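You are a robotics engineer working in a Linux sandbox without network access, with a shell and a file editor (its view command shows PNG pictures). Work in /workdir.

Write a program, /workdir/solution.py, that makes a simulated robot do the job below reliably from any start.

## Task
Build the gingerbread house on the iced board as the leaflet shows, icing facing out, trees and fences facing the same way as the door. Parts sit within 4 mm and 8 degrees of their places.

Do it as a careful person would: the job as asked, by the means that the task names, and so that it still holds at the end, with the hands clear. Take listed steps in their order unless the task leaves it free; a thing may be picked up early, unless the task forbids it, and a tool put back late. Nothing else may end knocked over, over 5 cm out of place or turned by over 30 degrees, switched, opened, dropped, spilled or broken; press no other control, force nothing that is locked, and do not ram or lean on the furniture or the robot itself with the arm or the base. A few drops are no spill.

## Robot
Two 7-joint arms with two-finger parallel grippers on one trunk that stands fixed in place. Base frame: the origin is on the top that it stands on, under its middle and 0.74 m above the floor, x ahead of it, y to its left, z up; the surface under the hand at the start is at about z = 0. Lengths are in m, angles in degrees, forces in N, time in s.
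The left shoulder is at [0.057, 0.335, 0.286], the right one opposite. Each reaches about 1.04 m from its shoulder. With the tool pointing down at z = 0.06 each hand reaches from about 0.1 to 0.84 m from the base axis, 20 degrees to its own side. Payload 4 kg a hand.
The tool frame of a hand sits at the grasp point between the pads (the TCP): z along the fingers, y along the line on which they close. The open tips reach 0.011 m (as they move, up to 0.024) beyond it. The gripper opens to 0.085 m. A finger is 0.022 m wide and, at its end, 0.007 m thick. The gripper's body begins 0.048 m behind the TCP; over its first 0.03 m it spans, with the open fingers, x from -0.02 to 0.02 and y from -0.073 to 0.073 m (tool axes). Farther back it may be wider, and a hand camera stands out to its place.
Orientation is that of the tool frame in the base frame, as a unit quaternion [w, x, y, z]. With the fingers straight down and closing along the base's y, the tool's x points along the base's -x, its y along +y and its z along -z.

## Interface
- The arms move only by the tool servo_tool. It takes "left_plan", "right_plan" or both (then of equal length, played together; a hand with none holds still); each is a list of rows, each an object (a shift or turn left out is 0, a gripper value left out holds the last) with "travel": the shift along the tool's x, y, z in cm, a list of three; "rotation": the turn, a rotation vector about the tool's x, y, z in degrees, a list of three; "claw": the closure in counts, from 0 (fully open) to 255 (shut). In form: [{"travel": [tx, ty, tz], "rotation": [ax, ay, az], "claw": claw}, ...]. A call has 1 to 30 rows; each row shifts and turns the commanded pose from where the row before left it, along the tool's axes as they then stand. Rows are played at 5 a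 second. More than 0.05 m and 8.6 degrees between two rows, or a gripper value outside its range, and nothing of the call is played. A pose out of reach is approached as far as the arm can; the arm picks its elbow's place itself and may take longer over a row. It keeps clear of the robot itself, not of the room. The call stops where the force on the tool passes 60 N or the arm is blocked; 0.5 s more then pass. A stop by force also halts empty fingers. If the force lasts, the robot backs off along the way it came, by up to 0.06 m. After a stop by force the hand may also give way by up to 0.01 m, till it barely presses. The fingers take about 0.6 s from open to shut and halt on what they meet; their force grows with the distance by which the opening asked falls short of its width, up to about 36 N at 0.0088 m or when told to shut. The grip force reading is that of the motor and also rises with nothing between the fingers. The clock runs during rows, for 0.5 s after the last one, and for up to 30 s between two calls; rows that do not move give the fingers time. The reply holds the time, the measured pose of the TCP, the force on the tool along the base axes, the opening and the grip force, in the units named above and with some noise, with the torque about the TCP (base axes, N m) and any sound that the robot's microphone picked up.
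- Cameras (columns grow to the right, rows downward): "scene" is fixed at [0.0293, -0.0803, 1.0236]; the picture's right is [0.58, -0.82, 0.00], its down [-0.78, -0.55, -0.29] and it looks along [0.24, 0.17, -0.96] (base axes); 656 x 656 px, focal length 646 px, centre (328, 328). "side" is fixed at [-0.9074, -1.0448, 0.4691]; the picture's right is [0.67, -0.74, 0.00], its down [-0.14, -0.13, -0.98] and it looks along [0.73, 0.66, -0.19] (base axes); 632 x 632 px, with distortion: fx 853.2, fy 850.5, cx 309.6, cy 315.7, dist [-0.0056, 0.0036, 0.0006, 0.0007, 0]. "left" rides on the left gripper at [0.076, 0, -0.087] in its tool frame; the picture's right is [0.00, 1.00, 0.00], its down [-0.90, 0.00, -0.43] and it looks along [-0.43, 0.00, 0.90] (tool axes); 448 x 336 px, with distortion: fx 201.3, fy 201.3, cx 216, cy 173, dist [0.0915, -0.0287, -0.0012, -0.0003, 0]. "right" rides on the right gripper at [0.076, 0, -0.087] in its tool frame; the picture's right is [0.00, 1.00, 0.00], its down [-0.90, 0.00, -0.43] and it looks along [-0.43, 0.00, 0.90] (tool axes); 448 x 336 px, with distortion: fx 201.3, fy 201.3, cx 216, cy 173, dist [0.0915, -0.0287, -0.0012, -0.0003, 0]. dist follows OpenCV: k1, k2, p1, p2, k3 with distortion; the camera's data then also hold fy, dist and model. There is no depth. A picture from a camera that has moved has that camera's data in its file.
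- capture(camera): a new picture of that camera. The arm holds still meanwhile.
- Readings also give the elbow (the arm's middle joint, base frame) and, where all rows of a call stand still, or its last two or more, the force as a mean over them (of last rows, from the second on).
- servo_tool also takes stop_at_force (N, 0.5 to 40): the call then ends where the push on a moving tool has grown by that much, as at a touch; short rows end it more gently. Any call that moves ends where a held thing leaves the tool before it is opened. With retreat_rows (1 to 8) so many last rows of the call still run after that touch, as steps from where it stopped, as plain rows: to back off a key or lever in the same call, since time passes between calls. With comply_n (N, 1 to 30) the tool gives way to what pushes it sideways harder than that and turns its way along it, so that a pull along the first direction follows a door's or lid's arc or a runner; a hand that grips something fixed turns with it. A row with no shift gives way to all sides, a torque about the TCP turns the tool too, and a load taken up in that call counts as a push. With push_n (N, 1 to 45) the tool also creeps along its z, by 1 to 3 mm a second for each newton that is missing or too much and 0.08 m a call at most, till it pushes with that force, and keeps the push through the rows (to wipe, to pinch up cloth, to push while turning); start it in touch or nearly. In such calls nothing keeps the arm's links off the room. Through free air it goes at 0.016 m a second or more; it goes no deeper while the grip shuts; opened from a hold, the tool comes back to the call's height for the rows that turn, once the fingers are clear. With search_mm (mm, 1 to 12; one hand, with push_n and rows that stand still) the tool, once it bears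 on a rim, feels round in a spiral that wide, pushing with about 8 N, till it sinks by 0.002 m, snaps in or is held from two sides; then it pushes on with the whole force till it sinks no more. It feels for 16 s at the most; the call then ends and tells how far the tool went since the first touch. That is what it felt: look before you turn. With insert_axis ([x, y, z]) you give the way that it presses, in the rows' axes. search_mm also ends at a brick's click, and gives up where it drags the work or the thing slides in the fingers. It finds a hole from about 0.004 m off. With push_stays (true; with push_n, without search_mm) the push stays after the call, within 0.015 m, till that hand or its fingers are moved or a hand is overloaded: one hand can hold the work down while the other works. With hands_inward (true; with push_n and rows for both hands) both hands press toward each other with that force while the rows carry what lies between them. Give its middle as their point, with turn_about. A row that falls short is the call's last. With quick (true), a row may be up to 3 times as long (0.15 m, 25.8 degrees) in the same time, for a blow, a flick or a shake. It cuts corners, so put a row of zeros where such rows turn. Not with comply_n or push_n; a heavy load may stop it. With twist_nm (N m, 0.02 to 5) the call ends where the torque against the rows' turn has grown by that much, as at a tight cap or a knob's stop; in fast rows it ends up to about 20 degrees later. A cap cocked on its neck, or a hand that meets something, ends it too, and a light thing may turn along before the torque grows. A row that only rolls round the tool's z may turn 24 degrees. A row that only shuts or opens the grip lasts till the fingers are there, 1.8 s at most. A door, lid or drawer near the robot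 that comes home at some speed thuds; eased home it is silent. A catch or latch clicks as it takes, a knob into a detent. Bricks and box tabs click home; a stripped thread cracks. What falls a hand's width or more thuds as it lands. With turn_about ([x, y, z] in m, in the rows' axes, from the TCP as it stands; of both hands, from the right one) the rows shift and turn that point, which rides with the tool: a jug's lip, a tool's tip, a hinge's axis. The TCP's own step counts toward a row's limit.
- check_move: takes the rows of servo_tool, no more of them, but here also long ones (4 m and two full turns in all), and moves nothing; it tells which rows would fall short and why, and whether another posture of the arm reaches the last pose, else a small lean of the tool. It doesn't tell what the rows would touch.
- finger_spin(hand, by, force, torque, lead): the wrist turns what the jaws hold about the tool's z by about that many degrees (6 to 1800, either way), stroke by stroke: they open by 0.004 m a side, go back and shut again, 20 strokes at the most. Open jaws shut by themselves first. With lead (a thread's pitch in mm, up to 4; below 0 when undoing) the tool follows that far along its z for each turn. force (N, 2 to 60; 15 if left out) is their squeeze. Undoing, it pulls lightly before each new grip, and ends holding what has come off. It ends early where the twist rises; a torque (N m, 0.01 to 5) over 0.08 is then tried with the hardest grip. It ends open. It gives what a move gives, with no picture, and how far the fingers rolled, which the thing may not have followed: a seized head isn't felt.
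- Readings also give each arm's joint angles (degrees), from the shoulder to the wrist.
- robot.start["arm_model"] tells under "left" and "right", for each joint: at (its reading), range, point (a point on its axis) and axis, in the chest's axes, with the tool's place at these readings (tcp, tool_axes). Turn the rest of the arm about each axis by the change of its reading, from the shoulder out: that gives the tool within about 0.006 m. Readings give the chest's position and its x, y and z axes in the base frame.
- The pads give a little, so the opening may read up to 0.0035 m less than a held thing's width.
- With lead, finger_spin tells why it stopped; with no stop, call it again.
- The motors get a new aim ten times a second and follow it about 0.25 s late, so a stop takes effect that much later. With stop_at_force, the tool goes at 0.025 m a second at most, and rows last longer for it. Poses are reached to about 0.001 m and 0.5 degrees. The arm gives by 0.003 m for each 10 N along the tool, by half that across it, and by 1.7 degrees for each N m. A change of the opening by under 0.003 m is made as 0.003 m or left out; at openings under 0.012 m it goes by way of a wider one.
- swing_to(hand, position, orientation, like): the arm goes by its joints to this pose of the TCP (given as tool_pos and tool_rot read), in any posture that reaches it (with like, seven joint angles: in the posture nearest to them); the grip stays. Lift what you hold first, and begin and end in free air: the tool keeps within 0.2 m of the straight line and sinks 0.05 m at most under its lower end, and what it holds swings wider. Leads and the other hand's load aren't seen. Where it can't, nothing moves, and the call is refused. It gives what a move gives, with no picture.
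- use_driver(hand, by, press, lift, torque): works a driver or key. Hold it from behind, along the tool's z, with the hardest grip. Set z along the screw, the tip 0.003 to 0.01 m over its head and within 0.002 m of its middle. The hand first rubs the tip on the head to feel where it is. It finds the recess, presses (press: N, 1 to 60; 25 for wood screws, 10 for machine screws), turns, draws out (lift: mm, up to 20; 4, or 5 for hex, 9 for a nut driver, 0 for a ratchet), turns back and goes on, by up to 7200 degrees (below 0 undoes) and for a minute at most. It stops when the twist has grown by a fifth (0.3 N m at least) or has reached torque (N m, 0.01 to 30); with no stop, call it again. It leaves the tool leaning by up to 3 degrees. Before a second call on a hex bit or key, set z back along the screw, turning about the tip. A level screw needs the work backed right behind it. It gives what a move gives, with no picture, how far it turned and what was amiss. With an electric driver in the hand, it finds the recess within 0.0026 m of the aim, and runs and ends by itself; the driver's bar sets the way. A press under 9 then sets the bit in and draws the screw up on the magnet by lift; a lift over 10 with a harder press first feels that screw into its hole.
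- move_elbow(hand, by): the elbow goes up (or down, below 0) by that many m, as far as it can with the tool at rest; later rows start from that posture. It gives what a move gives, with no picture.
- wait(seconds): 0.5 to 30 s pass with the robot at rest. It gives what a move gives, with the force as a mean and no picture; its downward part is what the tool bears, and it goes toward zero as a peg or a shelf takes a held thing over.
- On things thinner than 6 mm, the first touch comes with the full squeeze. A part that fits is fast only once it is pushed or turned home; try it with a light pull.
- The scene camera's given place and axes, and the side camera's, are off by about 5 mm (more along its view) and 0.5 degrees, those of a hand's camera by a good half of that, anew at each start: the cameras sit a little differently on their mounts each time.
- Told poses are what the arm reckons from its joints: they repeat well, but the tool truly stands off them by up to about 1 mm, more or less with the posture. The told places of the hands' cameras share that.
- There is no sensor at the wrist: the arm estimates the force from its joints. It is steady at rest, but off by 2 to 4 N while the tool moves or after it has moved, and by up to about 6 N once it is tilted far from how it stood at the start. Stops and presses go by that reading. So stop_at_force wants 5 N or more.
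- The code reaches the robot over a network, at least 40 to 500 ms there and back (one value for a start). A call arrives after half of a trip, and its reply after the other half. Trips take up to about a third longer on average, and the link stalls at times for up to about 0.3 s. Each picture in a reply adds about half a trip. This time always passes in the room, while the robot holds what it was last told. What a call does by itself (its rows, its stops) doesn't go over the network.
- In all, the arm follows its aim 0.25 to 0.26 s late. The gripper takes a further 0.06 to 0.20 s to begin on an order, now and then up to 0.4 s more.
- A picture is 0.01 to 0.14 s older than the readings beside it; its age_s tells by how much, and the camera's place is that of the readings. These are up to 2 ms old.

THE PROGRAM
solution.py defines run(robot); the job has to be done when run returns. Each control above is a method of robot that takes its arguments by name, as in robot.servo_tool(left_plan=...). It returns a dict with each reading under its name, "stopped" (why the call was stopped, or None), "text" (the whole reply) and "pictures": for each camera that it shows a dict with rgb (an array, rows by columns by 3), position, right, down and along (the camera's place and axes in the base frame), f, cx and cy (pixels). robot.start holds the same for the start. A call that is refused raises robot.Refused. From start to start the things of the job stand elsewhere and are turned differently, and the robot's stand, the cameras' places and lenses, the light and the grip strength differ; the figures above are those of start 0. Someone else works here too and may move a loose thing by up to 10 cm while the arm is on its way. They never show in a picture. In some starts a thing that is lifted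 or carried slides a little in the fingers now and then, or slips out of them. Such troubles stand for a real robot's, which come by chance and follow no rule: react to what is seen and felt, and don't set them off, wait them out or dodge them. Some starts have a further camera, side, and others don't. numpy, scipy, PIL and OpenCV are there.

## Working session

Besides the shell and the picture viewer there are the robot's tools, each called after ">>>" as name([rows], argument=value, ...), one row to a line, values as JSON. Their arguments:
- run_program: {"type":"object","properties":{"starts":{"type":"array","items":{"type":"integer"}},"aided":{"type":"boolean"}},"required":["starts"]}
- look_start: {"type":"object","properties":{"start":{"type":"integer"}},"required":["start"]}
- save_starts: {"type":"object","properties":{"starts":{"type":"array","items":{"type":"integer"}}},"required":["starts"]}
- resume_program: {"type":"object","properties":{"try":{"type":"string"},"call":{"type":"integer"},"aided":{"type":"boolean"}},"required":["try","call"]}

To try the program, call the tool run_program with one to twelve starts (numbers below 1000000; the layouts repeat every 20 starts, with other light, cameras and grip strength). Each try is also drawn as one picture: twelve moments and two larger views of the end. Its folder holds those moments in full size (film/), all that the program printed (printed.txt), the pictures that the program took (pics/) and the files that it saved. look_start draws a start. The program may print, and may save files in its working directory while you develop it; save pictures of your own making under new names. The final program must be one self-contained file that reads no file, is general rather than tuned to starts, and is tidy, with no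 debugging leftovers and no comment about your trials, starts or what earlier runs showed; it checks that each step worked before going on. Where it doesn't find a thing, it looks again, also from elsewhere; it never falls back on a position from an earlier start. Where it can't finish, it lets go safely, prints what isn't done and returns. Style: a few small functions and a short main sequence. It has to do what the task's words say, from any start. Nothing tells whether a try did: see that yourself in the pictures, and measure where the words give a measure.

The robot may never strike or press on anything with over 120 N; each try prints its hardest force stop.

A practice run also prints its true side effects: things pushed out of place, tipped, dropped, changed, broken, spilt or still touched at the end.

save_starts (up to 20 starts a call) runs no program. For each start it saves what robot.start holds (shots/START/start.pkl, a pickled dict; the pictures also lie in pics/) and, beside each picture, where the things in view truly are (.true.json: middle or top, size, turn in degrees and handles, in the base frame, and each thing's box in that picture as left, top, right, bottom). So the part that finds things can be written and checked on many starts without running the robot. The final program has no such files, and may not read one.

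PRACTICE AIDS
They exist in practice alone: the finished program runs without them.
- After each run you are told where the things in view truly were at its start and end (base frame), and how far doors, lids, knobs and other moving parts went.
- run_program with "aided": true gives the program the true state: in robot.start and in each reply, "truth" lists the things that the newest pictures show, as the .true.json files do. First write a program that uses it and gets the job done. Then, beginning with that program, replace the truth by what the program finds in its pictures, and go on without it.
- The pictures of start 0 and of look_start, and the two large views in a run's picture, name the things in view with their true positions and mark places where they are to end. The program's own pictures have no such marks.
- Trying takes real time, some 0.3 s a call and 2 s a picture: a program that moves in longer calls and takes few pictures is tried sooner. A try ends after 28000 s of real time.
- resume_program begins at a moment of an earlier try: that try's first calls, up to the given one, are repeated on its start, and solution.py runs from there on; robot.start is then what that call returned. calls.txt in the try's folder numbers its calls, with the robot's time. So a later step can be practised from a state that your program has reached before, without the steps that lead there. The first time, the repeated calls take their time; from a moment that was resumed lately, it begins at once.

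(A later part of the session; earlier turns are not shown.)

>>> run_program(starts=[233,217,219,220,221,222,223,224])

```text
start 233: the program ran to its end; ended at 1449 s after 718 calls; force stops 0; side effects: none; picture: runs/089_start233/film.png
truly, at the start (base frame, m): iced board middle [0.333, -0.031, 0.009], turned -85.0 degrees; door gable middle [0.474, 0.164, 0.059], turned -95.0 degrees; window gable middle [0.485, 0.304, 0.059], turned -95.0 degrees; gingerbread wall middle [0.425, 0.309, 0.038], turned -95.0 degrees; biscuit tree middle [0.432, -0.224, 0.041], turned -83.0 degrees; biscuit fence middle [0.376, -0.259, 0.025], turned -83.0 degrees; gingerbread wall middle [0.414, 0.169, 0.038], turned -95.0 degrees; biscuit tree middle [0.442, -0.299, 0.041], turned -83.0 degrees; biscuit fence middle [0.389, -0.358, 0.025], turned -83.0 degrees; red lollipop middle [0.175, -0.178, 0.008], turned -103.0 degrees; roof slab middle [0.301, 0.328, 0.012], turned 115.0 degrees; roof slab middle [0.274, 0.176, 0.012], turned -111.0 degrees; biscuit chimney middle [0.21, -0.35, 0.019], turned 93.0 degrees; biscuit rack middle [0.449, 0.237, 0.009], turned -95.0 degrees; biscuit rack middle [0.412, -0.305, 0.009], turned -83.0 degrees; chilled dough log middle [0.415, -0.45, 0.04], turned -90.0 degrees
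truly, at the end (base frame, m): iced board middle [0.333, -0.031, 0.009], turned -85.0 degrees; door gable middle [0.323, -0.031, 0.059], turned -85.0 degrees; window gable middle [0.413, -0.024, 0.059], turned 95.0 degrees; gingerbread wall middle [0.371, -0.069, 0.038], turned 5.0 degrees; biscuit tree middle [0.275, 0.031, 0.041], turned -85.0 degrees; biscuit fence middle [0.235, 0.013, 0.025], turned -85.0 degrees; gingerbread wall middle [0.365, 0.014, 0.038], turned -175.0 degrees; biscuit tree middle [0.287, -0.101, 0.041], turned -85.0 degrees; biscuit fence middle [0.244, -0.09, 0.025], turned -85.0 degrees; red lollipop middle [0.284, -0.061, 0.04], turned 51.0 degrees; roof slab middle [0.372, -0.062, 0.098], turned -86.0 degrees; roof slab middle [0.365, 0.007, 0.098], turned -86.0 degrees; biscuit chimney middle [0.368, -0.028, 0.128], turned 94.0 degrees; piston rod middle [0.275, -0.54, 0.05], turned -90.0 degrees; star disc middle [0.275, -0.468, 0.033], turned -90.0 degrees; parts holder middle [0.275, -0.5, 0.016], turned -90.0 degrees
The house is built.

start 217: the program ran to its end; ended at 1386 s after 720 calls; force stops 0; side effects: none; picture: runs/089_start217/film.png
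truly, at the start (base frame, m): iced board middle [0.361, -0.039, 0.009], turned 90.0 degrees; door gable middle [0.436, 0.171, 0.059], turned -95.0 degrees; window gable middle [0.447, 0.311, 0.059], turned -95.0 degrees; gingerbread wall middle [0.387, 0.316, 0.038], turned -95.0 degrees; biscuit tree middle [0.336, -0.202, 0.041], turned -87.0 degrees; biscuit fence middle [0.278, -0.233, 0.025], turned -87.0 degrees; gingerbread wall middle [0.376, 0.176, 0.038], turned -95.0 degrees; biscuit tree middle [0.34, -0.278, 0.041], turned -87.0 degrees; biscuit fence middle [0.283, -0.333, 0.025], turned -87.0 degrees; red lollipop middle [0.186, -0.069, 0.008], turned -96.0 degrees; roof slab middle [0.252, 0.349, 0.012], turned -40.0 degrees; roof slab middle [0.145, 0.097, 0.012], turned 172.0 degrees; biscuit chimney middle [0.423, -0.343, 0.019], turned 70.0 degrees; biscuit rack middle [0.412, 0.244, 0.009], turned -95.0 degrees; gingerbread leaflet middle [0.599, 0.007, 0.133], turned -87.0 degrees; biscuit rack middle [0.31, -0.282, 0.009], turned -87.0 degrees
truly, at the end (base frame, m): iced board middle [0.361, -0.039, 0.009], turned 89.0 degrees; door gable middle [0.371, -0.04, 0.059], turned 90.0 degrees; window gable middle [0.281, -0.038, 0.059], turned -91.0 degrees; gingerbread wall middle [0.326, 0.003, 0.038], turned 179.0 degrees; biscuit tree middle [0.412, -0.106, 0.041], turned 90.0 degrees; biscuit fence middle [0.455, -0.093, 0.025], turned 90.0 degrees; gingerbread wall middle [0.326, -0.081, 0.038], turned -1.0 degrees; biscuit tree middle [0.414, 0.026, 0.041], turned 89.0 degrees; biscuit fence middle [0.456, 0.011, 0.025], turned 89.0 degrees; red lollipop middle [0.413, -0.014, 0.04], turned -135.0 degrees; roof slab middle [0.327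, -0.005, 0.098], turned -91.0 degrees; roof slab middle [0.326, -0.073, 0.098], turned 89.0 degrees; biscuit chimney middle [0.326, -0.039, 0.128], turned 89.0 degrees; piston rod middle [0.275, -0.54, 0.05], turned -90.0 degrees; star disc middle [0.275, -0.468, 0.033], turned -90.0 degrees; parts holder middle [0.275, -0.5, 0.016], turned -90.0 degrees
The house is built.

start 219: the program ran to its end; ended at 1412 s after 743 calls; force stops 0; side effects: none; picture: runs/089_start219/film.png
truly, at the start (base frame, m): iced board middle [0.399, -0.038, 0.009], turned -89.0 degrees; door gable middle [0.455, 0.176, 0.059], turned -98.0 degrees; window gable middle [0.474, 0.315, 0.059], turned -98.0 degrees; gingerbread wall middle [0.415, 0.323, 0.038], turned -98.0 degrees; biscuit tree middle [0.415, -0.182, 0.041], turned -90.0 degrees; biscuit fence middle [0.355, -0.21, 0.025], turned -90.0 degrees; gingerbread wall middle [0.395, 0.185, 0.038], turned -98.0 degrees; biscuit tree middle [0.415, -0.258, 0.041], turned -90.0 degrees; biscuit fence middle [0.355, -0.31, 0.025], turned -90.0 degrees; red lollipop middle [0.236, -0.383, 0.008], turned 136.0 degrees; roof slab middle [0.28, 0.329, 0.012], turned 100.0 degrees; roof slab middle [0.274, 0.128, 0.012], turned -71.0 degrees; biscuit chimney middle [0.17, -0.195, 0.019], turned -98.0 degrees; biscuit rack middle [0.435, 0.25, 0.009], turned -98.0 degrees; biscuit rack middle [0.385, -0.26, 0.009], turned -90.0 degrees; gingerbread leaflet middle [0.629, -0.03, 0.133], turned -90.0 degrees
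truly, at the end (base frame, m): iced board middle [0.399, -0.038, 0.009], turned -89.0 degrees; door gable middle [0.389, -0.038, 0.059], turned -89.0 degrees; window gable middle [0.479, -0.037, 0.059], turned 91.0 degrees; gingerbread wall middle [0.436, -0.079, 0.038], turned 1.0 degrees; biscuit tree middle [0.346, 0.028, 0.041], turned -89.0 degrees; biscuit fence middle [0.304, 0.013, 0.025], turned -89.0 degrees; gingerbread wall middle [0.434, 0.004, 0.038], turned -179.0 degrees; biscuit tree middle [0.348, -0.104, 0.041], turned -89.0 degrees; biscuit fence middle [0.305, -0.091, 0.025], turned -89.0 degrees; red lollipop middle [0.348, -0.065, 0.04], turned 61.0 degrees; roof slab middle [0.435, -0.072, 0.098], turned 90.0 degrees; roof slab middle [0.433, -0.003, 0.098], turned -90.0 degrees; biscuit chimney middle [0.434, -0.037, 0.128], turned -90.0 degrees; piston rod middle [0.275, -0.54, 0.05], turned -90.0 degrees; star disc middle [0.275, -0.468, 0.033], turned -90.0 degrees; parts holder middle [0.275, -0.5, 0.016], turned -90.0 degrees
The house is built.

start 220: the program ran to its end; ended at 1330 s after 711 calls; force stops 0; side effects: none; picture: runs/089_start220/film.png
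truly, at the start (base frame, m): iced board middle [0.346, 0.009, 0.009], turned -92.0 degrees; door gable middle [0.467, 0.25, 0.059], turned -86.0 degrees; window gable middle [0.458, 0.39, 0.059], turned -86.0 degrees; gingerbread wall middle [0.398, 0.386, 0.038], turned -86.0 degrees; biscuit tree middle [0.42, -0.169, 0.041], turned -115.0 degrees; biscuit fence middle [0.353, -0.169, 0.025], turned -115.0 degrees; gingerbread wall middle [0.407, 0.247, 0.038], turned -86.0 degrees; biscuit tree middle [0.387, -0.238, 0.041], turned -115.0 degrees; biscuit fence middle [0.311, -0.26, 0.025], turned -115.0 degrees; red lollipop middle [0.184, -0.1, 0.008], turned 176.0 degrees; roof slab middle [0.218, 0.361, 0.012], turned -126.0 degrees; roof slab middle [0.193, 0.206, 0.012], turned -164.0 degrees; biscuit chimney middle [0.487, -0.165, 0.019], turned -147.0 degrees; biscuit rack middle [0.433, 0.318, 0.009], turned -86.0 degrees; gingerbread leaflet middle [0.629, 0.02, 0.133], turned -90.0 degrees; biscuit rack middle [0.359, -0.227, 0.009], turned -115.0 degrees
truly, at the end (base frame, m): iced board middle [0.346, 0.009, 0.009], turned -92.0 degrees; door gable middle [0.336, 0.01, 0.059], turned -93.0 degrees; window gable middle [0.427, 0.005, 0.059], turned 88.0 degrees; gingerbread wall middle [0.38, -0.034, 0.038], turned -2.0 degrees; biscuit tree middle [0.297, 0.077, 0.041], turned -92.0 degrees; biscuit fence middle [0.255, 0.066, 0.025], turned -92.0 degrees; gingerbread wall middle [0.383, 0.049, 0.038], turned 178.0 degrees; biscuit tree middle [0.291, -0.055, 0.041], turned -93.0 degrees; biscuit fence middle [0.251, -0.038, 0.025], turned -93.0 degrees; red lollipop middle [0.293, -0.015, 0.04], turned 58.0 degrees; roof slab middle [0.38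, -0.027, 0.098], turned -93.0 degrees; roof slab middle [0.383, 0.042, 0.098], turned 87.0 degrees; biscuit chimney middle [0.382, 0.008, 0.128], turned -93.0 degrees; piston rod middle [0.275, -0.49, 0.05], turned -90.0 degrees; white piston middle [0.275, -0.73, 0.014], turned -90.0 degrees; press foot middle [0.365, -0.62, 0.013], turned -90.0 degrees
The house is built.

start 221: the program ran to its end; ended at 1397 s after 690 calls; force stops 0; side effects: none; picture: runs/089_start221/film.png
truly, at the start (base frame, m): iced board middle [0.239, -0.138, 0.009], turned -88.0 degrees; door gable middle [0.371, 0.052, 0.059], turned -94.0 degrees; window gable middle [0.381, 0.192, 0.059], turned -94.0 degrees; gingerbread wall middle [0.321, 0.196, 0.038], turned -94.0 degrees; biscuit tree middle [0.289, -0.318, 0.041], turned -85.0 degrees; biscuit fence middle [0.232, -0.352, 0.025], turned -85.0 degrees; gingerbread wall middle [0.311, 0.056, 0.038], turned -94.0 degrees; biscuit tree middle [0.296, -0.394, 0.041], turned -85.0 degrees; biscuit fence middle [0.241, -0.451, 0.025], turned -85.0 degrees; red lollipop middle [0.393, -0.328, 0.008], turned -68.0 degrees; roof slab middle [0.056, 0.182, 0.012], turned -15.0 degrees; roof slab middle [0.184, 0.031, 0.012], turned -77.0 degrees; biscuit chimney middle [0.404, -0.4, 0.019], turned -86.0 degrees; gingerbread leaflet middle [0.529, -0.13, 0.133], turned -90.0 degrees; chilled dough log middle [0.315, -0.55, 0.04], turned -90.0 degrees; clear barrel middle [0.315, -0.64, 0.05], turned -90.0 degrees
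truly, at the end (base frame, m): iced board middle [0.239, -0.138, 0.009], turned -88.0 degrees; door gable middle [0.229, -0.138, 0.059], turned -89.0 degrees; window gable middle [0.319, -0.136, 0.059], turned 92.0 degrees; gingerbread wall middle [0.275, -0.178, 0.038], turned 2.0 degrees; biscuit tree middle [0.184, -0.073, 0.041], turned -88.0 degrees; biscuit fence middle [0.143, -0.088, 0.025], turned -88.0 degrees; gingerbread wall middle [0.273, -0.095, 0.038], turned -178.0 degrees; biscuit tree middle [0.189, -0.206, 0.041], turned -88.0 degrees; biscuit fence middle [0.146, -0.192, 0.025], turned -88.0 degrees; red lollipop middle [0.187, -0.166, 0.04], turned 46.0 degrees; roof slab middle [0.275, -0.171, 0.098], turned 91.0 degrees; roof slab middle [0.273, -0.102, 0.098], turned -89.0 degrees; biscuit chimney middle [0.275, -0.137, 0.128], turned -89.0 degrees; piston rod middle [0.175, -0.64, 0.05], turned -90.0 degrees; star disc middle [0.175, -0.568, 0.033], turned -90.0 degrees; clear barrel middle [0.315, -0.64, 0.05], turned -90.0 degrees
The house is built.

start 222: the program ran to its end; ended at 1537 s after 892 calls; force stops 0; side effects: gin fence1 is still touched; picture: runs/089_start222/film.png
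truly, at the start (base frame, m): iced board middle [0.228, -0.131, 0.009], turned -97.0 degrees; door gable middle [0.353, 0.076, 0.059], turned -96.0 degrees; window gable middle [0.367, 0.216, 0.059], turned -96.0 degrees; gingerbread wall middle [0.307, 0.222, 0.038], turned -96.0 degrees; biscuit tree middle [0.297, -0.314, 0.041], turned -102.0 degrees; biscuit fence middle [0.233, -0.33, 0.025], turned -102.0 degrees; gingerbread wall middle [0.293, 0.082, 0.038], turned -96.0 degrees; biscuit tree middle [0.282, -0.389, 0.041], turned -102.0 degrees; biscuit fence middle [0.213, -0.428, 0.025], turned -102.0 degrees; red lollipop middle [0.429, -0.382, 0.008], turned 82.0 degrees; roof slab middle [0.157, 0.186, 0.012], turned -88.0 degrees; roof slab middle [0.169, 0.042, 0.012], turned -83.0 degrees; biscuit chimney middle [0.056, -0.204, 0.019], turned 21.0 degrees; gingerbread leaflet middle [0.519, -0.117, 0.133], turned -92.0 degrees; chilled dough log middle [0.315, -0.55, 0.04], turned -90.0 degrees; biscuit rack middle [0.33, 0.149, 0.009], turned -96.0 degrees
truly, at the end (base frame, m): iced board middle [0.226, -0.131, 0.009], turned -98.0 degrees; door gable middle [0.216, -0.129, 0.059], turned -98.0 degrees; window gable middle [0.305, -0.141, 0.059], turned 82.0 degrees; gingerbread wall middle [0.255, -0.177, 0.038], turned -8.0 degrees; biscuit tree middle [0.183, -0.058, 0.041], turned -97.0 degrees; biscuit fence middle [0.139, -0.066, 0.025], turned -98.0 degrees; gingerbread wall middle [0.267, -0.094, 0.038], turned 172.0 degrees; biscuit tree middle [0.165, -0.189, 0.041], turned -99.0 degrees; biscuit fence middle [0.213, -0.414, 0.079], turned -101.0 degrees; red lollipop middle [0.17, -0.149, 0.04], turned 54.0 degrees; roof slab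 middle [0.256, -0.169, 0.098], turned 82.0 degrees; roof slab middle [0.266, -0.101, 0.098], turned -98.0 degrees; biscuit chimney middle [0.26, -0.135, 0.128], turned 82.0 degrees; biscuit rack middle [0.251, -0.384, 0.009], turned -102.0 degrees; star disc middle [0.175, -0.568, 0.033], turned -90.0 degrees; chilled dough log middle [0.315, -0.55, 0.04], turned -90.0 degrees
right fence: the fence does not go into its place
right fence: there is no way to lay the fence down
right fence: there is no way to lay the fence down
right fence: there is no way to lay the fence down
right fence: there is no way to lay the fence down
right fence: there is no way to lay the fence down
there is no way to lay the fence down
Not done: right fence

start 223: the program ran to its end; ended at 1405 s after 730 calls; force stops 0; side effects: none; picture: runs/089_start223/film.png
truly, at the start (base frame, m): iced board middle [0.357, -0.027, 0.009], turned -92.0 degrees; door gable middle [0.468, 0.205, 0.059], turned -95.0 degrees; window gable middle [0.48, 0.344, 0.059], turned -95.0 degrees; gingerbread wall middle [0.42, 0.349, 0.038], turned -95.0 degrees; biscuit tree middle [0.415, -0.182, 0.041], turned -90.0 degrees; biscuit fence middle [0.355, -0.21, 0.025], turned -90.0 degrees; gingerbread wall middle [0.409, 0.21, 0.038], turned -95.0 degrees; biscuit tree middle [0.415, -0.258, 0.041], turned -90.0 degrees; biscuit fence middle [0.355, -0.31, 0.025], turned -90.0 degrees; red lollipop middle [0.541, -0.375, 0.008], turned -109.0 degrees; roof slab middle [0.24, 0.293, 0.012], turned 66.0 degrees; roof slab middle [0.265, 0.158, 0.012], turned -57.0 degrees; biscuit chimney middle [0.23, -0.242, 0.019], turned -150.0 degrees; biscuit rack middle [0.444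, 0.277, 0.009], turned -95.0 degrees; biscuit rack middle [0.385, -0.26, 0.009], turned -90.0 degrees; gingerbread leaflet middle [0.629, -0.03, 0.133], turned -90.0 degrees
truly, at the end (base frame, m): iced board middle [0.357, -0.027, 0.009], turned -92.0 degrees; door gable middle [0.346, -0.026, 0.059], turned -93.0 degrees; window gable middle [0.437, -0.031, 0.059], turned 87.0 degrees; gingerbread wall middle [0.391, -0.071, 0.038], turned -2.0 degrees; biscuit tree middle [0.307, 0.041, 0.041], turned -92.0 degrees; biscuit fence middle [0.265, 0.029, 0.025], turned -92.0 degrees; gingerbread wall middle [0.394, 0.013, 0.038], turned 178.0 degrees; biscuit tree middle [0.302, -0.091, 0.041], turned -92.0 degrees; biscuit fence middle [0.261, -0.075, 0.025], turned -92.0 degrees; red lollipop middle [0.303, -0.051, 0.04], turned 58.0 degrees; roof slab middle [0.391, -0.063, 0.098], turned 87.0 degrees; roof slab middle [0.393, 0.006, 0.098], turned -93.0 degrees; biscuit chimney middle [0.39, -0.029, 0.128], turned -93.0 degrees; piston rod middle [0.275, -0.54, 0.05], turned -90.0 degrees; star disc middle [0.275, -0.468, 0.033], turned -90.0 degrees; parts holder middle [0.275, -0.5, 0.016], turned -90.0 degrees
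The house is built.

start 224: the program ran to its end; ended at 1494 s after 799 calls; force stops 0; side effects: none; picture: runs/089_start224/film.png
truly, at the start (base frame, m): iced board middle [0.391, -0.034, 0.009], turned -85.0 degrees; door gable middle [0.404, 0.189, 0.059], turned -90.0 degrees; window gable middle [0.403, 0.329, 0.059], turned -90.0 degrees; gingerbread wall middle [0.343, 0.328, 0.038], turned -90.0 degrees; biscuit tree middle [0.381, -0.213, 0.041], turned -85.0 degrees; biscuit fence middle [0.324, -0.246, 0.025], turned -85.0 degrees; gingerbread wall middle [0.344, 0.188, 0.038], turned -90.0 degrees; biscuit tree middle [0.388, -0.289, 0.041], turned -85.0 degrees; biscuit fence middle [0.332, -0.346, 0.025], turned -85.0 degrees; red lollipop middle [0.513, -0.325, 0.008], turned 113.0 degrees; roof slab middle [0.242, 0.359, 0.012], turned -156.0 degrees; roof slab middle [0.23, 0.174, 0.012], turned 136.0 degrees; biscuit chimney middle [0.183, -0.325, 0.019], turned 82.0 degrees; biscuit rack middle [0.374, 0.258, 0.009], turned -90.0 degrees; chilled dough log middle [0.415, -0.45, 0.04], turned -90.0 degrees; biscuit rack middle [0.358, -0.294, 0.009], turned -85.0 degrees
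truly, at the end (base frame, m): iced board middle [0.391, -0.034, 0.009], turned -85.0 degrees; door gable middle [0.381, -0.035, 0.059], turned -85.0 degrees; window gable middle [0.471, -0.027, 0.059], turned 95.0 degrees; gingerbread wall middle [0.43, -0.072, 0.038], turned 5.0 degrees; biscuit tree middle [0.333, 0.027, 0.041], turned -85.0 degrees; biscuit fence middle [0.293, 0.009, 0.025], turned -85.0 degrees; gingerbread wall middle [0.421, 0.011, 0.038], turned -175.0 degrees; biscuit tree middle [0.346, -0.104, 0.041], turned -85.0 degrees; biscuit fence middle [0.303, -0.094, 0.025], turned -85.0 degrees; red lollipop middle [0.344, -0.062, 0.04], turned 84.0 degrees; roof slab middle [0.43, -0.065, 0.098], turned -85.0 degrees; roof slab middle [0.423, 0.003, 0.098], turned 95.0 degrees; biscuit chimney middle [0.426, -0.031, 0.128], turned 95.0 degrees; piston rod middle [0.275, -0.54, 0.05], turned -90.0 degrees; star disc middle [0.275, -0.468, 0.033], turned -90.0 degrees; parts holder middle [0.275, -0.5, 0.016], turned -90.0 degrees
lollipop: the right arm was stopped: stopped (right hand): the held thing left the tool; the commanded pose is now the measured one
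The house is built.
```

```bash
cd /workdir/runs/089_start222; cat printed.txt; wc -l calls.txt; sed -n 600,892p calls.txt | cut -c1-170 | awk 'NR<=300' | grep -v check_move | head -220
```

```text
right fence: the fence does not go into its place
right fence: there is no way to lay the fence down
right fence: there is no way to lay the fence down
right fence: there is no way to lay the fence down
right fence: there is no way to lay the fence down
right fence: there is no way to lay the fence down
there is no way to lay the fence down
Not done: right fence
891 calls.txt
600 1102.6 s capture
601 1105.0 s servo_tool
602 1106.0 s servo_tool
603 1107.6 s servo_tool
604 1109.3 s servo_tool
605 1113.2 s swing_to
606 1116.7 s swing_to
607 1118.3 s servo_tool
608 1120.4 s servo_tool
609 1121.5 s servo_tool
610 1125.2 s servo_tool
611 1127.0 s servo_tool
612 1130.1 s swing_to
613 1133.0 s swing_to
614 1135.7 s swing_to
615 1140.2 s swing_to
616 1144.5 s swing_to
617 1144.6 s capture
618 1159.4 s servo_tool
619 1160.8 s servo_tool
620 1163.8 s swing_to
621 1165.6 s servo_tool
622 1165.7 s capture
623 1168.0 s servo_tool
624 1169.2 s servo_tool
625 1170.8 s servo_tool
626 1173.9 s servo_tool
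627 1181.1 s swing_to
628 1188.3 s swing_to
629 1190.6 s servo_tool
630 1191.8 s servo_tool
631 1199.5 s swing_to
632 1199.6 s capture
633 1199.8 s capture
634 1201.6 s servo_tool
635 1201.7 s capture
636 1201.8 s capture
637 1202.8 s servo_tool
638 1203.6 s servo_tool
639 1204.3 s servo_tool
640 1205.1 s servo_tool
641 1206.5 s servo_tool
642 1206.6 s capture
643 1206.7 s capture
644 1208.1 s servo_tool
645 1208.2 s capture
646 1208.3 s capture
647 1209.5 s servo_tool
648 1213.8 s servo_tool
649 1213.9 s capture
650 1214.0 s capture
651 1216.0 s servo_tool
652 1219.2 s swing_to
653 1222.3 s swing_to
654 1225.3 s swing_to
655 1227.9 s servo_tool
656 1233.6 s swing_to
657 1239.3 s swing_to
658 1241.3 s servo_tool
659 1241.4 s capture
660 1251.7 s servo_tool
661 1255.3 s swing_to
662 1258.8 s swing_to
663 1259.8 s servo_tool
664 1261.5 s servo_tool
665 1265.1 s swing_to
666 1268.5 s swing_to
667 1271.0 s swing_to
668 1274.4 s servo_tool
669 1274.4 s capture
670 1276.7 s servo_tool
671 1278.4 s servo_tool
672 1279.4 s servo_tool
673 1280.4 s servo_tool
674 1281.6 s servo_tool
675 1282.6 s servo_tool
676 1284.2 s servo_tool
677 1286.2 s servo_tool
678 1289.6 s swing_to
679 1291.3 s servo_tool
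680 1297.7 s swing_to
681 1302.4 s swing_to
682 1302.5 s capture
683 1302.6 s capture
684 1304.4 s servo_tool
685 1304.5 s capture
686 1304.6 s capture
687 1305.6 s servo_tool
688 1306.4 s servo_tool
689 1307.2 s servo_tool
690 1307.9 s servo_tool
691 1310.3 s servo_tool
692 1310.4 s capture
693 1310.5 s capture
694 1311.9 s servo_tool
695 1312.0 s capture
696 1312.1 s capture
697 1313.2 s servo_tool
698 1314.4 s servo_tool
699 1314.5 s capture
700 1314.6 s capture
701 1318.0 s servo_tool
702 1320.2 s swing_to
703 1324.4 s swing_to
704 1328.6 s swing_to
705 1329.8 s servo_tool
706 1331.0 s servo_tool
707 1335.5 s swing_to
708 1339.6 s swing_to
709 1340.7 s servo_tool
710 1340.8 s capture
711 1346.1 s servo_tool
712 1349.3 s swing_to
713 1350.3 s servo_tool
714 1352.0 s servo_tool
715 1356.4 s swing_to
716 1359.1 s swing_to
717 1361.7 s swing_to
718 1364.4 s servo_tool
719 1364.5 s capture
720 1366.8 s servo_tool
721 1367.8 s servo_tool
722 1369.0 s servo_tool
723 1369.9 s servo_tool
724 1370.9 s servo_tool
725 1371.9 s servo_tool
726 1372.9 s servo_tool
727 1373.9 s servo_tool
728 1374.8 s servo_tool
729 1375.8 s servo_tool
730 1376.8 s servo_tool
731 1377.8 s servo_tool
732 1378.8 s servo_tool
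733 1379.8 s servo_tool
734 1380.8 s servo_tool
735 1381.7 s servo_tool
736 1383.3 s servo_tool
737 1386.3 s servo_tool
738 1390.3 s swing_to
739 1392.2 s swing_to
740 1394.8 s servo_tool
741 1402.2 s swing_to
742 1403.1 s servo_tool
743 1403.2 s capture
744 1403.3 s capture
745 1405.1 s servo_tool
746 1405.2 s capture
747 1405.3 s capture
748 1406.3 s servo_tool
749 1407.2 s servo_tool
750 1408.0 s servo_tool
751 1408.8 s servo_tool
752 1411.2 s servo_tool
753 1411.2 s capture
754 1411.4 s capture
755 1412.7 s servo_tool
756 1412.8 s capture
757 1412.9 s capture
758 1413.9 s servo_tool
759 1414.6 s servo_tool
760 1415.4 s servo_tool
761 1416.2 s servo_tool
762 1418.6 s servo_tool
763 1418.7 s capture
764 1418.8 s capture
765 1420.2 s servo_tool
766 1420.3 s capture
767 1420.5 s capture
768 1421.4 s servo_tool
769 1421.5 s capture
770 1421.6 s capture
771 1423.3 s servo_tool
772 1423.4 s capture
773 1423.5 s capture
774 1424.5 s servo_tool
775 1425.3 s servo_tool
776 1427.7 s servo_tool
777 1427.7 s capture
778 1427.8 s capture
779 1429.3 s servo_tool
780 1429.4 s capture
781 1429.6 s capture
782 1430.9 s servo_tool
783 1431.0 s capture
784 1431.2 s capture
785 1432.7 s servo_tool
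786 1432.8 s capture
787 1432.9 s capture
788 1433.8 s servo_tool
789 1434.6 s servo_tool
790 1435.4 s servo_tool
791 1436.2 s servo_tool
792 1437.8 s servo_tool
793 1437.8 s capture
794 1438.0 s capture
795 1439.3 s servo_tool
796 1439.4 s capture
797 1439.5 s capture
798 1440.5 s servo_tool
799 1441.2 s servo_tool
800 1442.0 s servo_tool
801 1442.8 s servo_tool
802 1445.2 s servo_tool
803 1445.3 s capture
804 1445.4 s capture
805 1446.8 s servo_tool
806 1446.9 s capture
807 1447.0 s capture
808 1448.4 s servo_tool
809 1448.5 s capture
810 1448.6 s capture
811 1450.2 s servo_tool
812 1450.3 s capture
813 1450.4 s capture
814 1451.3 s servo_tool
815 1452.1 s servo_tool
816 1452.9 s servo_tool
817 1453.7 s servo_tool
818 1456.1 s servo_tool
819 1456.2 s capture
```

View /workdir/runs/089_start222/film.png

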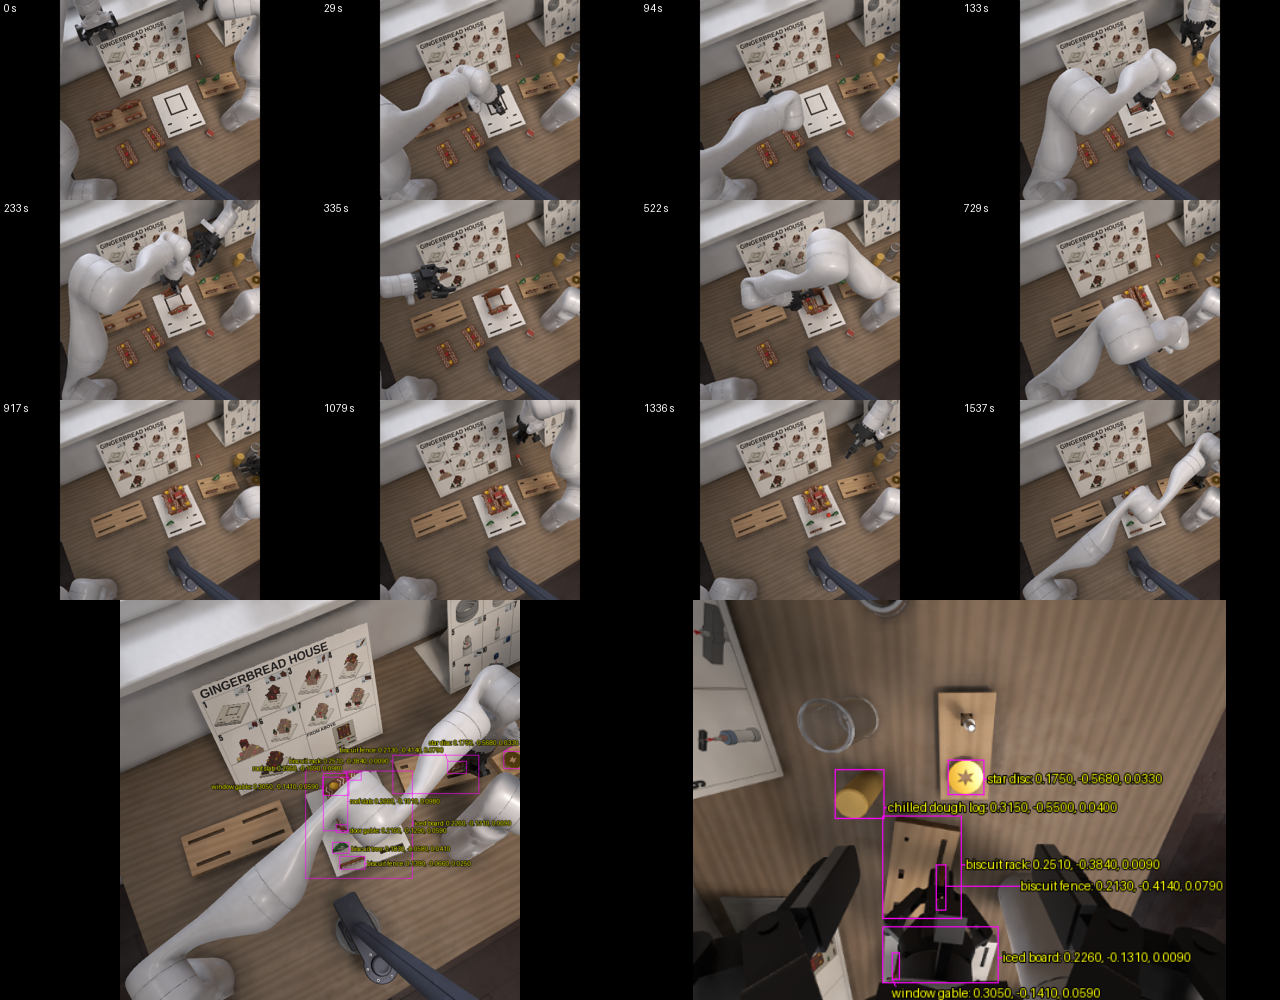

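```bash
cd /workdir/dev; grep -v "# DEV" p6_work.py
```

```text
# ---------------------------------------------------------------- the work

SEARCH = [(0, 0), (0, 0), (0, 1.1), (0, -1.1), (1, 0), (-1, 0), (1, 1.5), (-1, -1.5), (-1, 1.5), (1, -1.5)]
SEARCHES = {LOLLIPOP: [(0.75 * k ** 0.5 * np.cos(2.4 * k), 0.4 * k ** 0.5 * np.sin(2.4 * k)) for k in range(32)],
            SLAB: SEARCH[:3], CHIMNEY: SEARCH[:1]}


def choose(site, step):
    """The loose piece that suits a step, after a close look at it."""
    seat = (site.room.board.pose @ step.seat)[:3, 3]
    for piece in sorted((p for p in site.room.loose if p.shape is step.part), key=lambda p: norm(p.middle - seat)):
        if not piece.shape.flat:
            site.refit(piece, site.close_view(piece.middle, 0.24, 0, 12), 0.5)
            return piece
        if site.shows_door(piece) == step.door:
            return piece
    raise Trouble(f"no {step.name} is to be found")


def reach_for(site, step, piece):
    """Bring a hand over a piece in a way that suits the step, and tell that way."""
    for plan in islice(plans(site.arms, step, piece), 20):
        plan.arm.clear_the_way()
        plan.arm.fingers(plan.gap)
        if plan.arm.travel(plan.above @ piece.pose @ inv(plan.held), plan.q_pick):
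            return plan
    raise Trouble(f"no hand can take the {piece.shape.name}")


def feel_ground(plan, piece):
    """Correct a lying slab's height by touching down beside it, as finger tips that rub on the ground shut with a jerk."""
    arm = plan.arm
    arm.fingers(plan.width + 5 * MM)
    if arm.glide(shift(z=-10 * MM) @ arm.aim, step=MM, stop_at_force=6):
        piece.pose = shift(z=arm.hand().bottom - piece.bottom) @ piece.pose
    arm.move(piece.pose @ inv(plan.held))


def take(site, step, piece):
    """Pick a piece up in a way that suits the step, and tell that way."""
    plan = reach_for(site, step, piece)
    arm, above = plan.arm, plan.above
    site.refit(piece, arm.look(), [0, 1, 0, 0, 0, 1] if piece.shape.flat else 0.8)
    grasp = piece.pose @ inv(plan.held)
    if arm.glide(above @ grasp, grasp, stop_at_force=9) or not arm.is_at(grasp):
        site.room.bumps.append(grasp)
        raise Trouble(f"the fingers do not get round the {piece.shape.name}")
    if piece.shape is SLAB and plan.width > 0.03 and tilt_of(piece.pose) < 5:
        feel_ground(plan, piece)
    if piece.shape is LOLLIPOP:
        arm.fingers(plan.width - (9 if plan.width < 0.03 else 3) * MM)
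    else:
        arm.pinch(plan.width)
    if not arm.holding() or abs(arm.gap - plan.width) > 2 * MM:
        raise Trouble(f"the fingers missed the {piece.shape.name}")
    arm.load, arm.source = Body(piece.shape, plan.held), (piece.pose, plan.q_pick)
    site.room.loose.remove(piece)
    arm.move(above @ arm.aim, step=0.008)
    return plan


def let_go(arm):
    """Open the fingers a little, and for the lollipop as much more as there is room for; then draw them back."""
    piece, arm.load = Body(arm.load.shape, arm.tool @ arm.load.pose), None
    wider = [arm.gap + mm * MM for mm in (12, 10, 8) if piece.shape is LOLLIPOP]
    wider = [gap for gap in wider if distance_from(arm.room.bodies(), arm.outline([arm.tool], arm.q[None], gap)) > 0.4 * MM]
    arm.room.loose.append(piece)
    arm.fingers(max([opening(arm.gap), *wider]))
    depth = reach_of_tips(arm.gap) - carry(inv(arm.tool) @ piece.pose, piece.shape.skin)[:, 2].min()
    arm.draw_back(min(depth + 0.012, 0.06), step=0.002 if piece.shape is LOLLIPOP else 0.012)
    return piece


def lay_down(arm, pose, q):
    """Set the load down at a pose away from the board; q: about the joint angles over it."""
    goal = pose @ inv(arm.load.pose)
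    above = shift(z=0.04) @ goal
    if not arm.travel(above, arm.kin.solve(above[None], [q])[0][0]):
        raise Trouble(f"there is no way to lay the {arm.load.shape.name} down")
    arm.glide(shift(z=0.5 * MM) @ goal, stop_at_force=6)
    let_go(arm)


def tool_for(plan, offset):
    """The tool pose that has the load at this offset from its seat."""
    return plan.arm.room.board.pose @ plan.seat @ offset @ inv(plan.arm.load.pose)


def watch(plan):
    """Bring the other hand to where it best sees the load go in."""
    watcher = plan.arm.other
    watcher.fingers(OPEN)
    for tool, q in lookouts(plan, plan.arm.load):
        if watcher.travel(tool, q):
            return


def check_load(site, plan):
    """Measure how the load sits in the hand; tells how high its foot's higher end is over the seat."""
    arm, load = plan.arm, plan.arm.load
    if not arm.holding():
        raise Trouble(f"the {load.shape.name} has slipped out")
    if load.shape.flat:
        load.pose = plan.held @ motion(twist_of(inv(plan.held) @ load.pose) * [1, 0, 1, 0, 1, 0])
    pose = site.regard(arm, Body(load.shape, arm.tool @ load.pose), play_in_hand(load))
    load.pose, offset = inv(arm.tool) @ pose, inv(site.room.board.pose @ plan.seat) @ pose
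    return carry(offset, load.shape.skin[load.shape.skin[:, 2] < MM])[:, 2].max()


def seat_load(site, plan, aside):
    """One go at bringing the load from just over its seat right down into it; tells whether it got there.

    The chimney is judged loosely, as the fingers hide most of it and it settles on the ridge by itself.
    """
    arm, sunk = plan.arm, plan.arm.load.shape.sunk
    poised, *dip = [tool_for(plan, aside @ T) for T in plan.way.dip]
    arm.settle(poised)
    ahead = shift(*(arm.aim - poised)[:3, 3])
    arm.glide(*[ahead @ T for T in dip], step=0.002, stop_at_force=7)
    if sunk and check_load(site, plan) > sunk - 1.8 * MM:
        return False
    for _ in range(2):
        offset = inv(site.room.board.pose @ plan.seat) @ arm.tool @ arm.load.pose
        level = motion(twist_of(offset) * [0, 0, 0, 0, -arm.load.shape.flat, 0])
        goal = tool_for(plan, shift(z=0.2 * MM - offset[2, 3]) @ offset @ level)
        arm.glide(goal @ inv(arm.tool) @ arm.aim, step=0.003, stop_at_force=7)
        if check_load(site, plan) < {SLAB: 3.2, CHIMNEY: 6.5}.get(arm.load.shape, 2.2) * MM:
            return True
    return False


def lean_of(lollipop, seat):
    """How far the lollipop's ball is from where it belongs."""
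    return carry(lollipop.pose, LOLLIPOP.ball) - carry(seat, LOLLIPOP.ball)


def leave(site, plan):
    """Let go of the seated load; tells how it then stands. A lollipop that tips in its hole is stood up again."""
    arm, tool = plan.arm, plan.arm.aim
    for goes_left in (3, 2, 1, 0):
        piece = let_go(arm)
        piece.pose = site.regard(arm, piece, spread(2, 3))
        seat = site.room.board.pose @ plan.seat
        if piece.shape is not LOLLIPOP or not goes_left or not 2 * MM < norm(lean_of(piece, seat)) < 8 * MM:
            return piece
        stand_up(arm, piece, seat, tool)


def stand_up(arm, lollipop, seat, tool):
    """Right the lollipop by its ball without drawing it out of its hole; tool: the pose in which it was held upright.

    The fingers right it along their line as they shut. Across that line the hand does, and only goes back from that pose.
    """
    across = unit(np.cross(tool[:3, 1], UP))
    lean = across * (across @ lean_of(lollipop, seat))
    back = lean * (lean @ tool[:3, 2] < 0)
    arm.move(shift(*back) @ tool, step=0.004, stop_at_force=6)
    arm.fingers(0.013)
    arm.glide(shift(*back - lean) @ tool, step=0.002, stop_at_force=7)
    arm.room.loose.remove(lollipop)
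    arm.load = Body(LOLLIPOP, inv(arm.tool) @ seat)


def put(site, plan):
    """Carry the load to its seat, watched by the other hand, and leave it there; tells how it then stands."""
    arm, part = plan.arm, plan.arm.load.shape
    if not arm.travel(tool_for(plan, plan.way.approach[0]), plan.q_entry):
        raise Trouble(f"there is no way for the {part.name}")
    watch(plan)
    check_load(site, plan)
    arm.move(*[tool_for(plan, T) for T in plan.way.approach], stop_at_force=9)
    for x, y in SEARCHES.get(part, SEARCH):
        check_load(site, plan)
        if seat_load(site, plan, shift(x * MM, y * MM)):
            return leave(site, plan)
        height = (inv(site.room.board.pose @ plan.seat) @ arm.tool @ arm.load.pose)[2, 3]
        arm.move(shift(z=part.sunk + 0.009 - height) @ arm.aim, tool_for(plan, plan.way.approach[-1]), step=0.006)
    raise Trouble(f"the {part.name} does not go into its place")


def sits(site, step, piece, strictly=True):
    """Whether a piece stands in the seat of a step: strictly, with a margin for errors of measurement.

    The lollipop is judged by its ball, which a lean shifts about twice as far as its middle.
    """
    seats = [site.room.board.pose @ step.seat @ turn("z", a) for a in step.turns]
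    if step.part is LOLLIPOP:
        return norm(lean_of(piece, seats[0]) * [0.56, 0.56, 1]) < 4 * MM
    offset = min((inv(seat) @ piece.pose for seat in seats), key=lambda T: apart(np.eye(4), T)[1])
    distance, angle = norm(carry(offset, step.part.middle) - step.part.middle), apart(np.eye(4), offset)[1]
    return distance < 3.2 * MM and angle < 6 if strictly else distance < 4 * MM and angle < 8


def can_take(site, step, piece):
    return next(plans(site.arms, step, piece), None) is not None


def lay_aside(site, step, piece):
    """Lay a piece down where a hand can take it as the step needs it."""
    _, aside = min(islice(detours(site.arms, step, piece), 5), key=lambda found: found[0], default=(0, None))
    if not aside:
        raise Trouble(f"no hand can take the {step.part.name}")
    plan = take(site, aside, piece)
    lay_down(plan.arm, site.room.board.pose @ aside.seat, plan.q_entry)


def set_in_place(site, step, piece):
    """Bring a piece to its seat, and set it anew while it does not sit well and can be taken again."""
    for _ in range(3):
        piece = put(site, take(site, step, piece))
        if sits(site, step, piece) or not can_take(site, step, piece):
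            break
    return piece


def carry_out(site, step, piece=None):
    """Do a step with this piece, or with one that suits it unless that is in its seat already."""
    if piece is None:
        piece = choose(site, step)
        if sits(site, step, piece, strictly=False):
            return site.room.build_in(piece, step)
        if not can_take(site, step, piece):
            lay_aside(site, step, piece)
            piece = choose(site, step)
    piece = set_in_place(site, step, piece)
    if not sits(site, step, piece, strictly=False):
        raise Trouble(f"the {step.name} does not stay in its place")
    site.room.build_in(piece, step)


def clear_hands(site):
    """Put back what a hand still holds, and take both hands out of the way."""
    for arm in sorted(site.arms, key=lambda arm: arm.load is not None):
        if arm.load and arm.holding():
            arm.glide(shift(z=0.03) @ arm.aim, step=0.01)
            lay_down(arm, *arm.source)
        elif arm.load or arm.gap < 0.07:
            arm.load = None
            arm.fingers(opening(arm.gap))
            arm.glide(shift(z=0.05) @ arm.aim, step=0.012)
        arm.park()


def straighten(site, piece):
    """Set a leaning piece upright by closing the fingers loosely round it."""
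    piece.pose = site.room.board.pose @ piece.step.seat
    plan = reach_for(site, piece.step, piece)
    arm, above = plan.arm, plan.arm.aim
    arm.fingers(0.04)
    site.true_up([arm.look()], site.room.pieces())
    arm.move(piece.pose @ inv(plan.held), stop_at_force=6)
    for gap in (0.02, 0.013, plan.width + 1.3 * MM, 0.03):
        arm.fingers(gap)
    arm.move(above)


def leans(piece):
    return piece.shape.flat and piece.shape is not WALL and np.radians(tilt_of(piece.pose)) * piece.shape.middle[2] > 2 * MM


def put_right(site, steps):
    """Look over what these steps have built: straighten what leans, and set anew what has left its place."""
    room = site.room
    for _ in range(3):
        for step in steps:
            if not any(piece.step is step for piece in room.built):
                carry_out(site, step)
        site.look_over()
        amiss = [p for p in room.built if leans(p) or not (p.shape.flat or sits(site, p.step, p))]
        amiss = [p for p in amiss if p not in site.lost and can_take(site, p.step, p)]
        if not site.lost + amiss:
            return
        for piece in amiss:
            if piece.shape.flat:
                straighten(site, piece)
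            else:
                room.built.remove(piece)
                room.loose.append(piece)
                carry_out(site, piece.step, piece)
        for piece in site.lost:
            find_again(site, piece)


def find_again(site, piece):
    """If a piece that is not seen in its place turns up elsewhere, bring it back."""
    room = site.room
    others = sum(other.shape is piece.shape for other in room.loose)
    room.built.remove(piece)
    site.survey(0.0)
    strays = [other for other in room.loose if other.shape is piece.shape and not overlap(other, piece)]
    if len(strays) > others:
        carry_out(site, piece.step)
    else:
        room.loose = [other for other in room.loose if not overlap(other, piece)]
        room.built.append(piece)


def attempt(site, name, action, *arguments):
    """Do something, looking round anew after each trouble; tells whether it is done."""
    for offset in (0.0, 0.03, -0.03, 0.015, -0.015, 0.045):
        try:
            if not site.surveyed:
                site.first_survey(offset)
            elif not site.up_to_date:
                clear_hands(site)
                site.survey(offset)
            site.up_to_date = True
            action(site, *arguments)
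            return True
        except (Trouble, site.robot.Refused) as trouble:
            print(f"{name}: {trouble}")
            site.up_to_date = False
    return False


def build(site, steps):
    for done, step in enumerate(steps):
        if step.name in ("left roof slab", "chimney"):
            attempt(site, "house", put_right, steps[:done])
        if not attempt(site, step.name, carry_out, step):
            return
    attempt(site, "house", put_right, steps)


def run(robot):
    site, steps = Site(robot), leaflet_steps()
    try:
        build(site, steps)
        clear_hands(site)
    except (Trouble, robot.Refused) as trouble:
        print(trouble)
    done = [p.step for p in site.room.built if p not in site.lost and sits(site, p.step, p, strictly=False)]
    undone = [step.name for step in steps if step not in done]
    print("Not done: " + ", ".join(undone) if undone else "The house is built.")
```

```bash
cd /workdir/runs/089_start222; ls pics | tail -100 | tr '\n' ' '; echo; sed -n 819,892p calls.txt | awk '{printf "%s:%s:%s ", $1,$2,$4}'; cat /workdir/dev/pm.py
```

```text
822_left.json 822_left.png 823_right.json 823_right.png 825_left.json 825_left.png 826_right.json 826_right.png 828_left.json 828_left.png 829_right.json 829_right.png 831_left.json 831_left.png 832_right.json 832_right.png 836_left.json 836_left.png 837_right.json 837_right.png 839_left.json 839_left.png 840_right.json 840_right.png 842_left.json 842_left.png 843_right.json 843_right.png 845_left.json 845_left.png 846_right.json 846_right.png 852_left.json 852_left.png 853_right.json 853_right.png 855_left.json 855_left.png 856_right.json 856_right.png 862_left.json 862_left.png 863_right.json 863_right.png 865_left.json 865_left.png 866_right.json 866_right.png 868_left.json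 868_left.png 869_right.json 869_right.png 871_left.json 871_left.png 872_right.json 872_right.png 878_left.json 878_left.png 879_right.json 879_right.png 881_left.json 881_left.png 882_right.json 882_right.png 884_left.json 884_left.png 885_right.json 885_right.png 887_left.json 887_left.png 888_right.json 888_right.png 893_left.json 893_left.png 894_right.json 894_right.png 896_left.json 896_left.png 897_right.json 897_right.png 903_left.json 903_left.png 904_right.json 904_right.png 906_left.json 906_left.png 907_right.json 907_right.png 913_left.json 913_left.png 914_right.json 914_right.png 917_left.json 917_left.png 918_right.json 918_right.png 922_left.json 922_left.png 923_right.json 923_right.png 
819:1456.2:capture 820:1456.3:capture 821:1457.6:servo_tool 822:1457.7:capture 823:1457.8:capture 824:1459.2:servo_tool 825:1459.2:capture 826:1459.4:capture 827:1460.7:servo_tool 828:1460.8:capture 829:1460.9:capture 830:1461.8:servo_tool 831:1462.6:servo_tool 832:1463.4:servo_tool 833:1465.7:servo_tool 834:1465.8:capture 835:1466.0:capture 836:1467.3:servo_tool 837:1467.4:capture 838:1467.5:capture 839:1468.4:servo_tool 840:1469.2:servo_tool 841:1470.0:servo_tool 842:1470.8:servo_tool 843:1472.5:servo_tool 844:1472.6:capture 845:1472.8:capture 846:1474.1:servo_tool 847:1474.2:capture 848:1474.3:capture 849:1475.2:servo_tool 850:1476.0:servo_tool 851:1476.8:servo_tool 852:1477.6:servo_tool 853:1479.0:servo_tool 854:1479.1:capture 855:1479.3:capture 856:1480.4:servo_tool 857:1480.5:capture 858:1480.6:capture 859:1481.5:servo_tool 860:1482.3:servo_tool 861:1484.0:servo_tool 862:1484.0:capture 863:1484.2:capture 864:1485.3:servo_tool 865:1486.5:servo_tool 866:1489.0:swing_to 867:1490.4:servo_tool 868:1492.7:servo_tool 869:1494.8:swing_to 870:1498.9:swing_to 871:1501.5:servo_tool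 872:1503.2:servo_tool 873:1504.7:servo_tool 874:1505.8:swing_to 875:1508.0:servo_tool 876:1510.3:servo_tool 877:1511.8:servo_tool 878:1513.1:swing_to 879:1515.3:servo_tool 880:1517.3:servo_tool 881:1518.9:servo_tool 882:1520.1:swing_to 883:1522.3:servo_tool 884:1524.4:servo_tool 885:1525.9:servo_tool 886:1527.2:swing_to 887:1529.6:servo_tool 888:1531.5:servo_tool 889:1533.0:servo_tool 890:1534.2:swing_to 891:1536.8:servo_tool import sys,cv2,numpy as np
run=sys.argv[1]; cols=int(sys.argv[2]); sc=float(sys.argv[3]); ims=[]
import glob
for n in sys.argv[4:]:
    f=glob.glob(f'/workdir/runs/{run}/pics/{int(n):03d}_*.png')[0]; im=cv2.imread(f); im=cv2.resize(im,(int(448*sc),int(336*sc)),interpolation=cv2.INTER_CUBIC)
    cv2.putText(im,f.split('/')[-1][:-4],(5,18),0,.6,(0,255,255),2); ims.append(im)
while len(ims)%cols: ims.append(ims[0]*0)
cv2.imwrite('/workdir/v/a.png',np.vstack([np.hstack(ims[i:i+cols]) for i in range(0,len(ims),cols)]))
```

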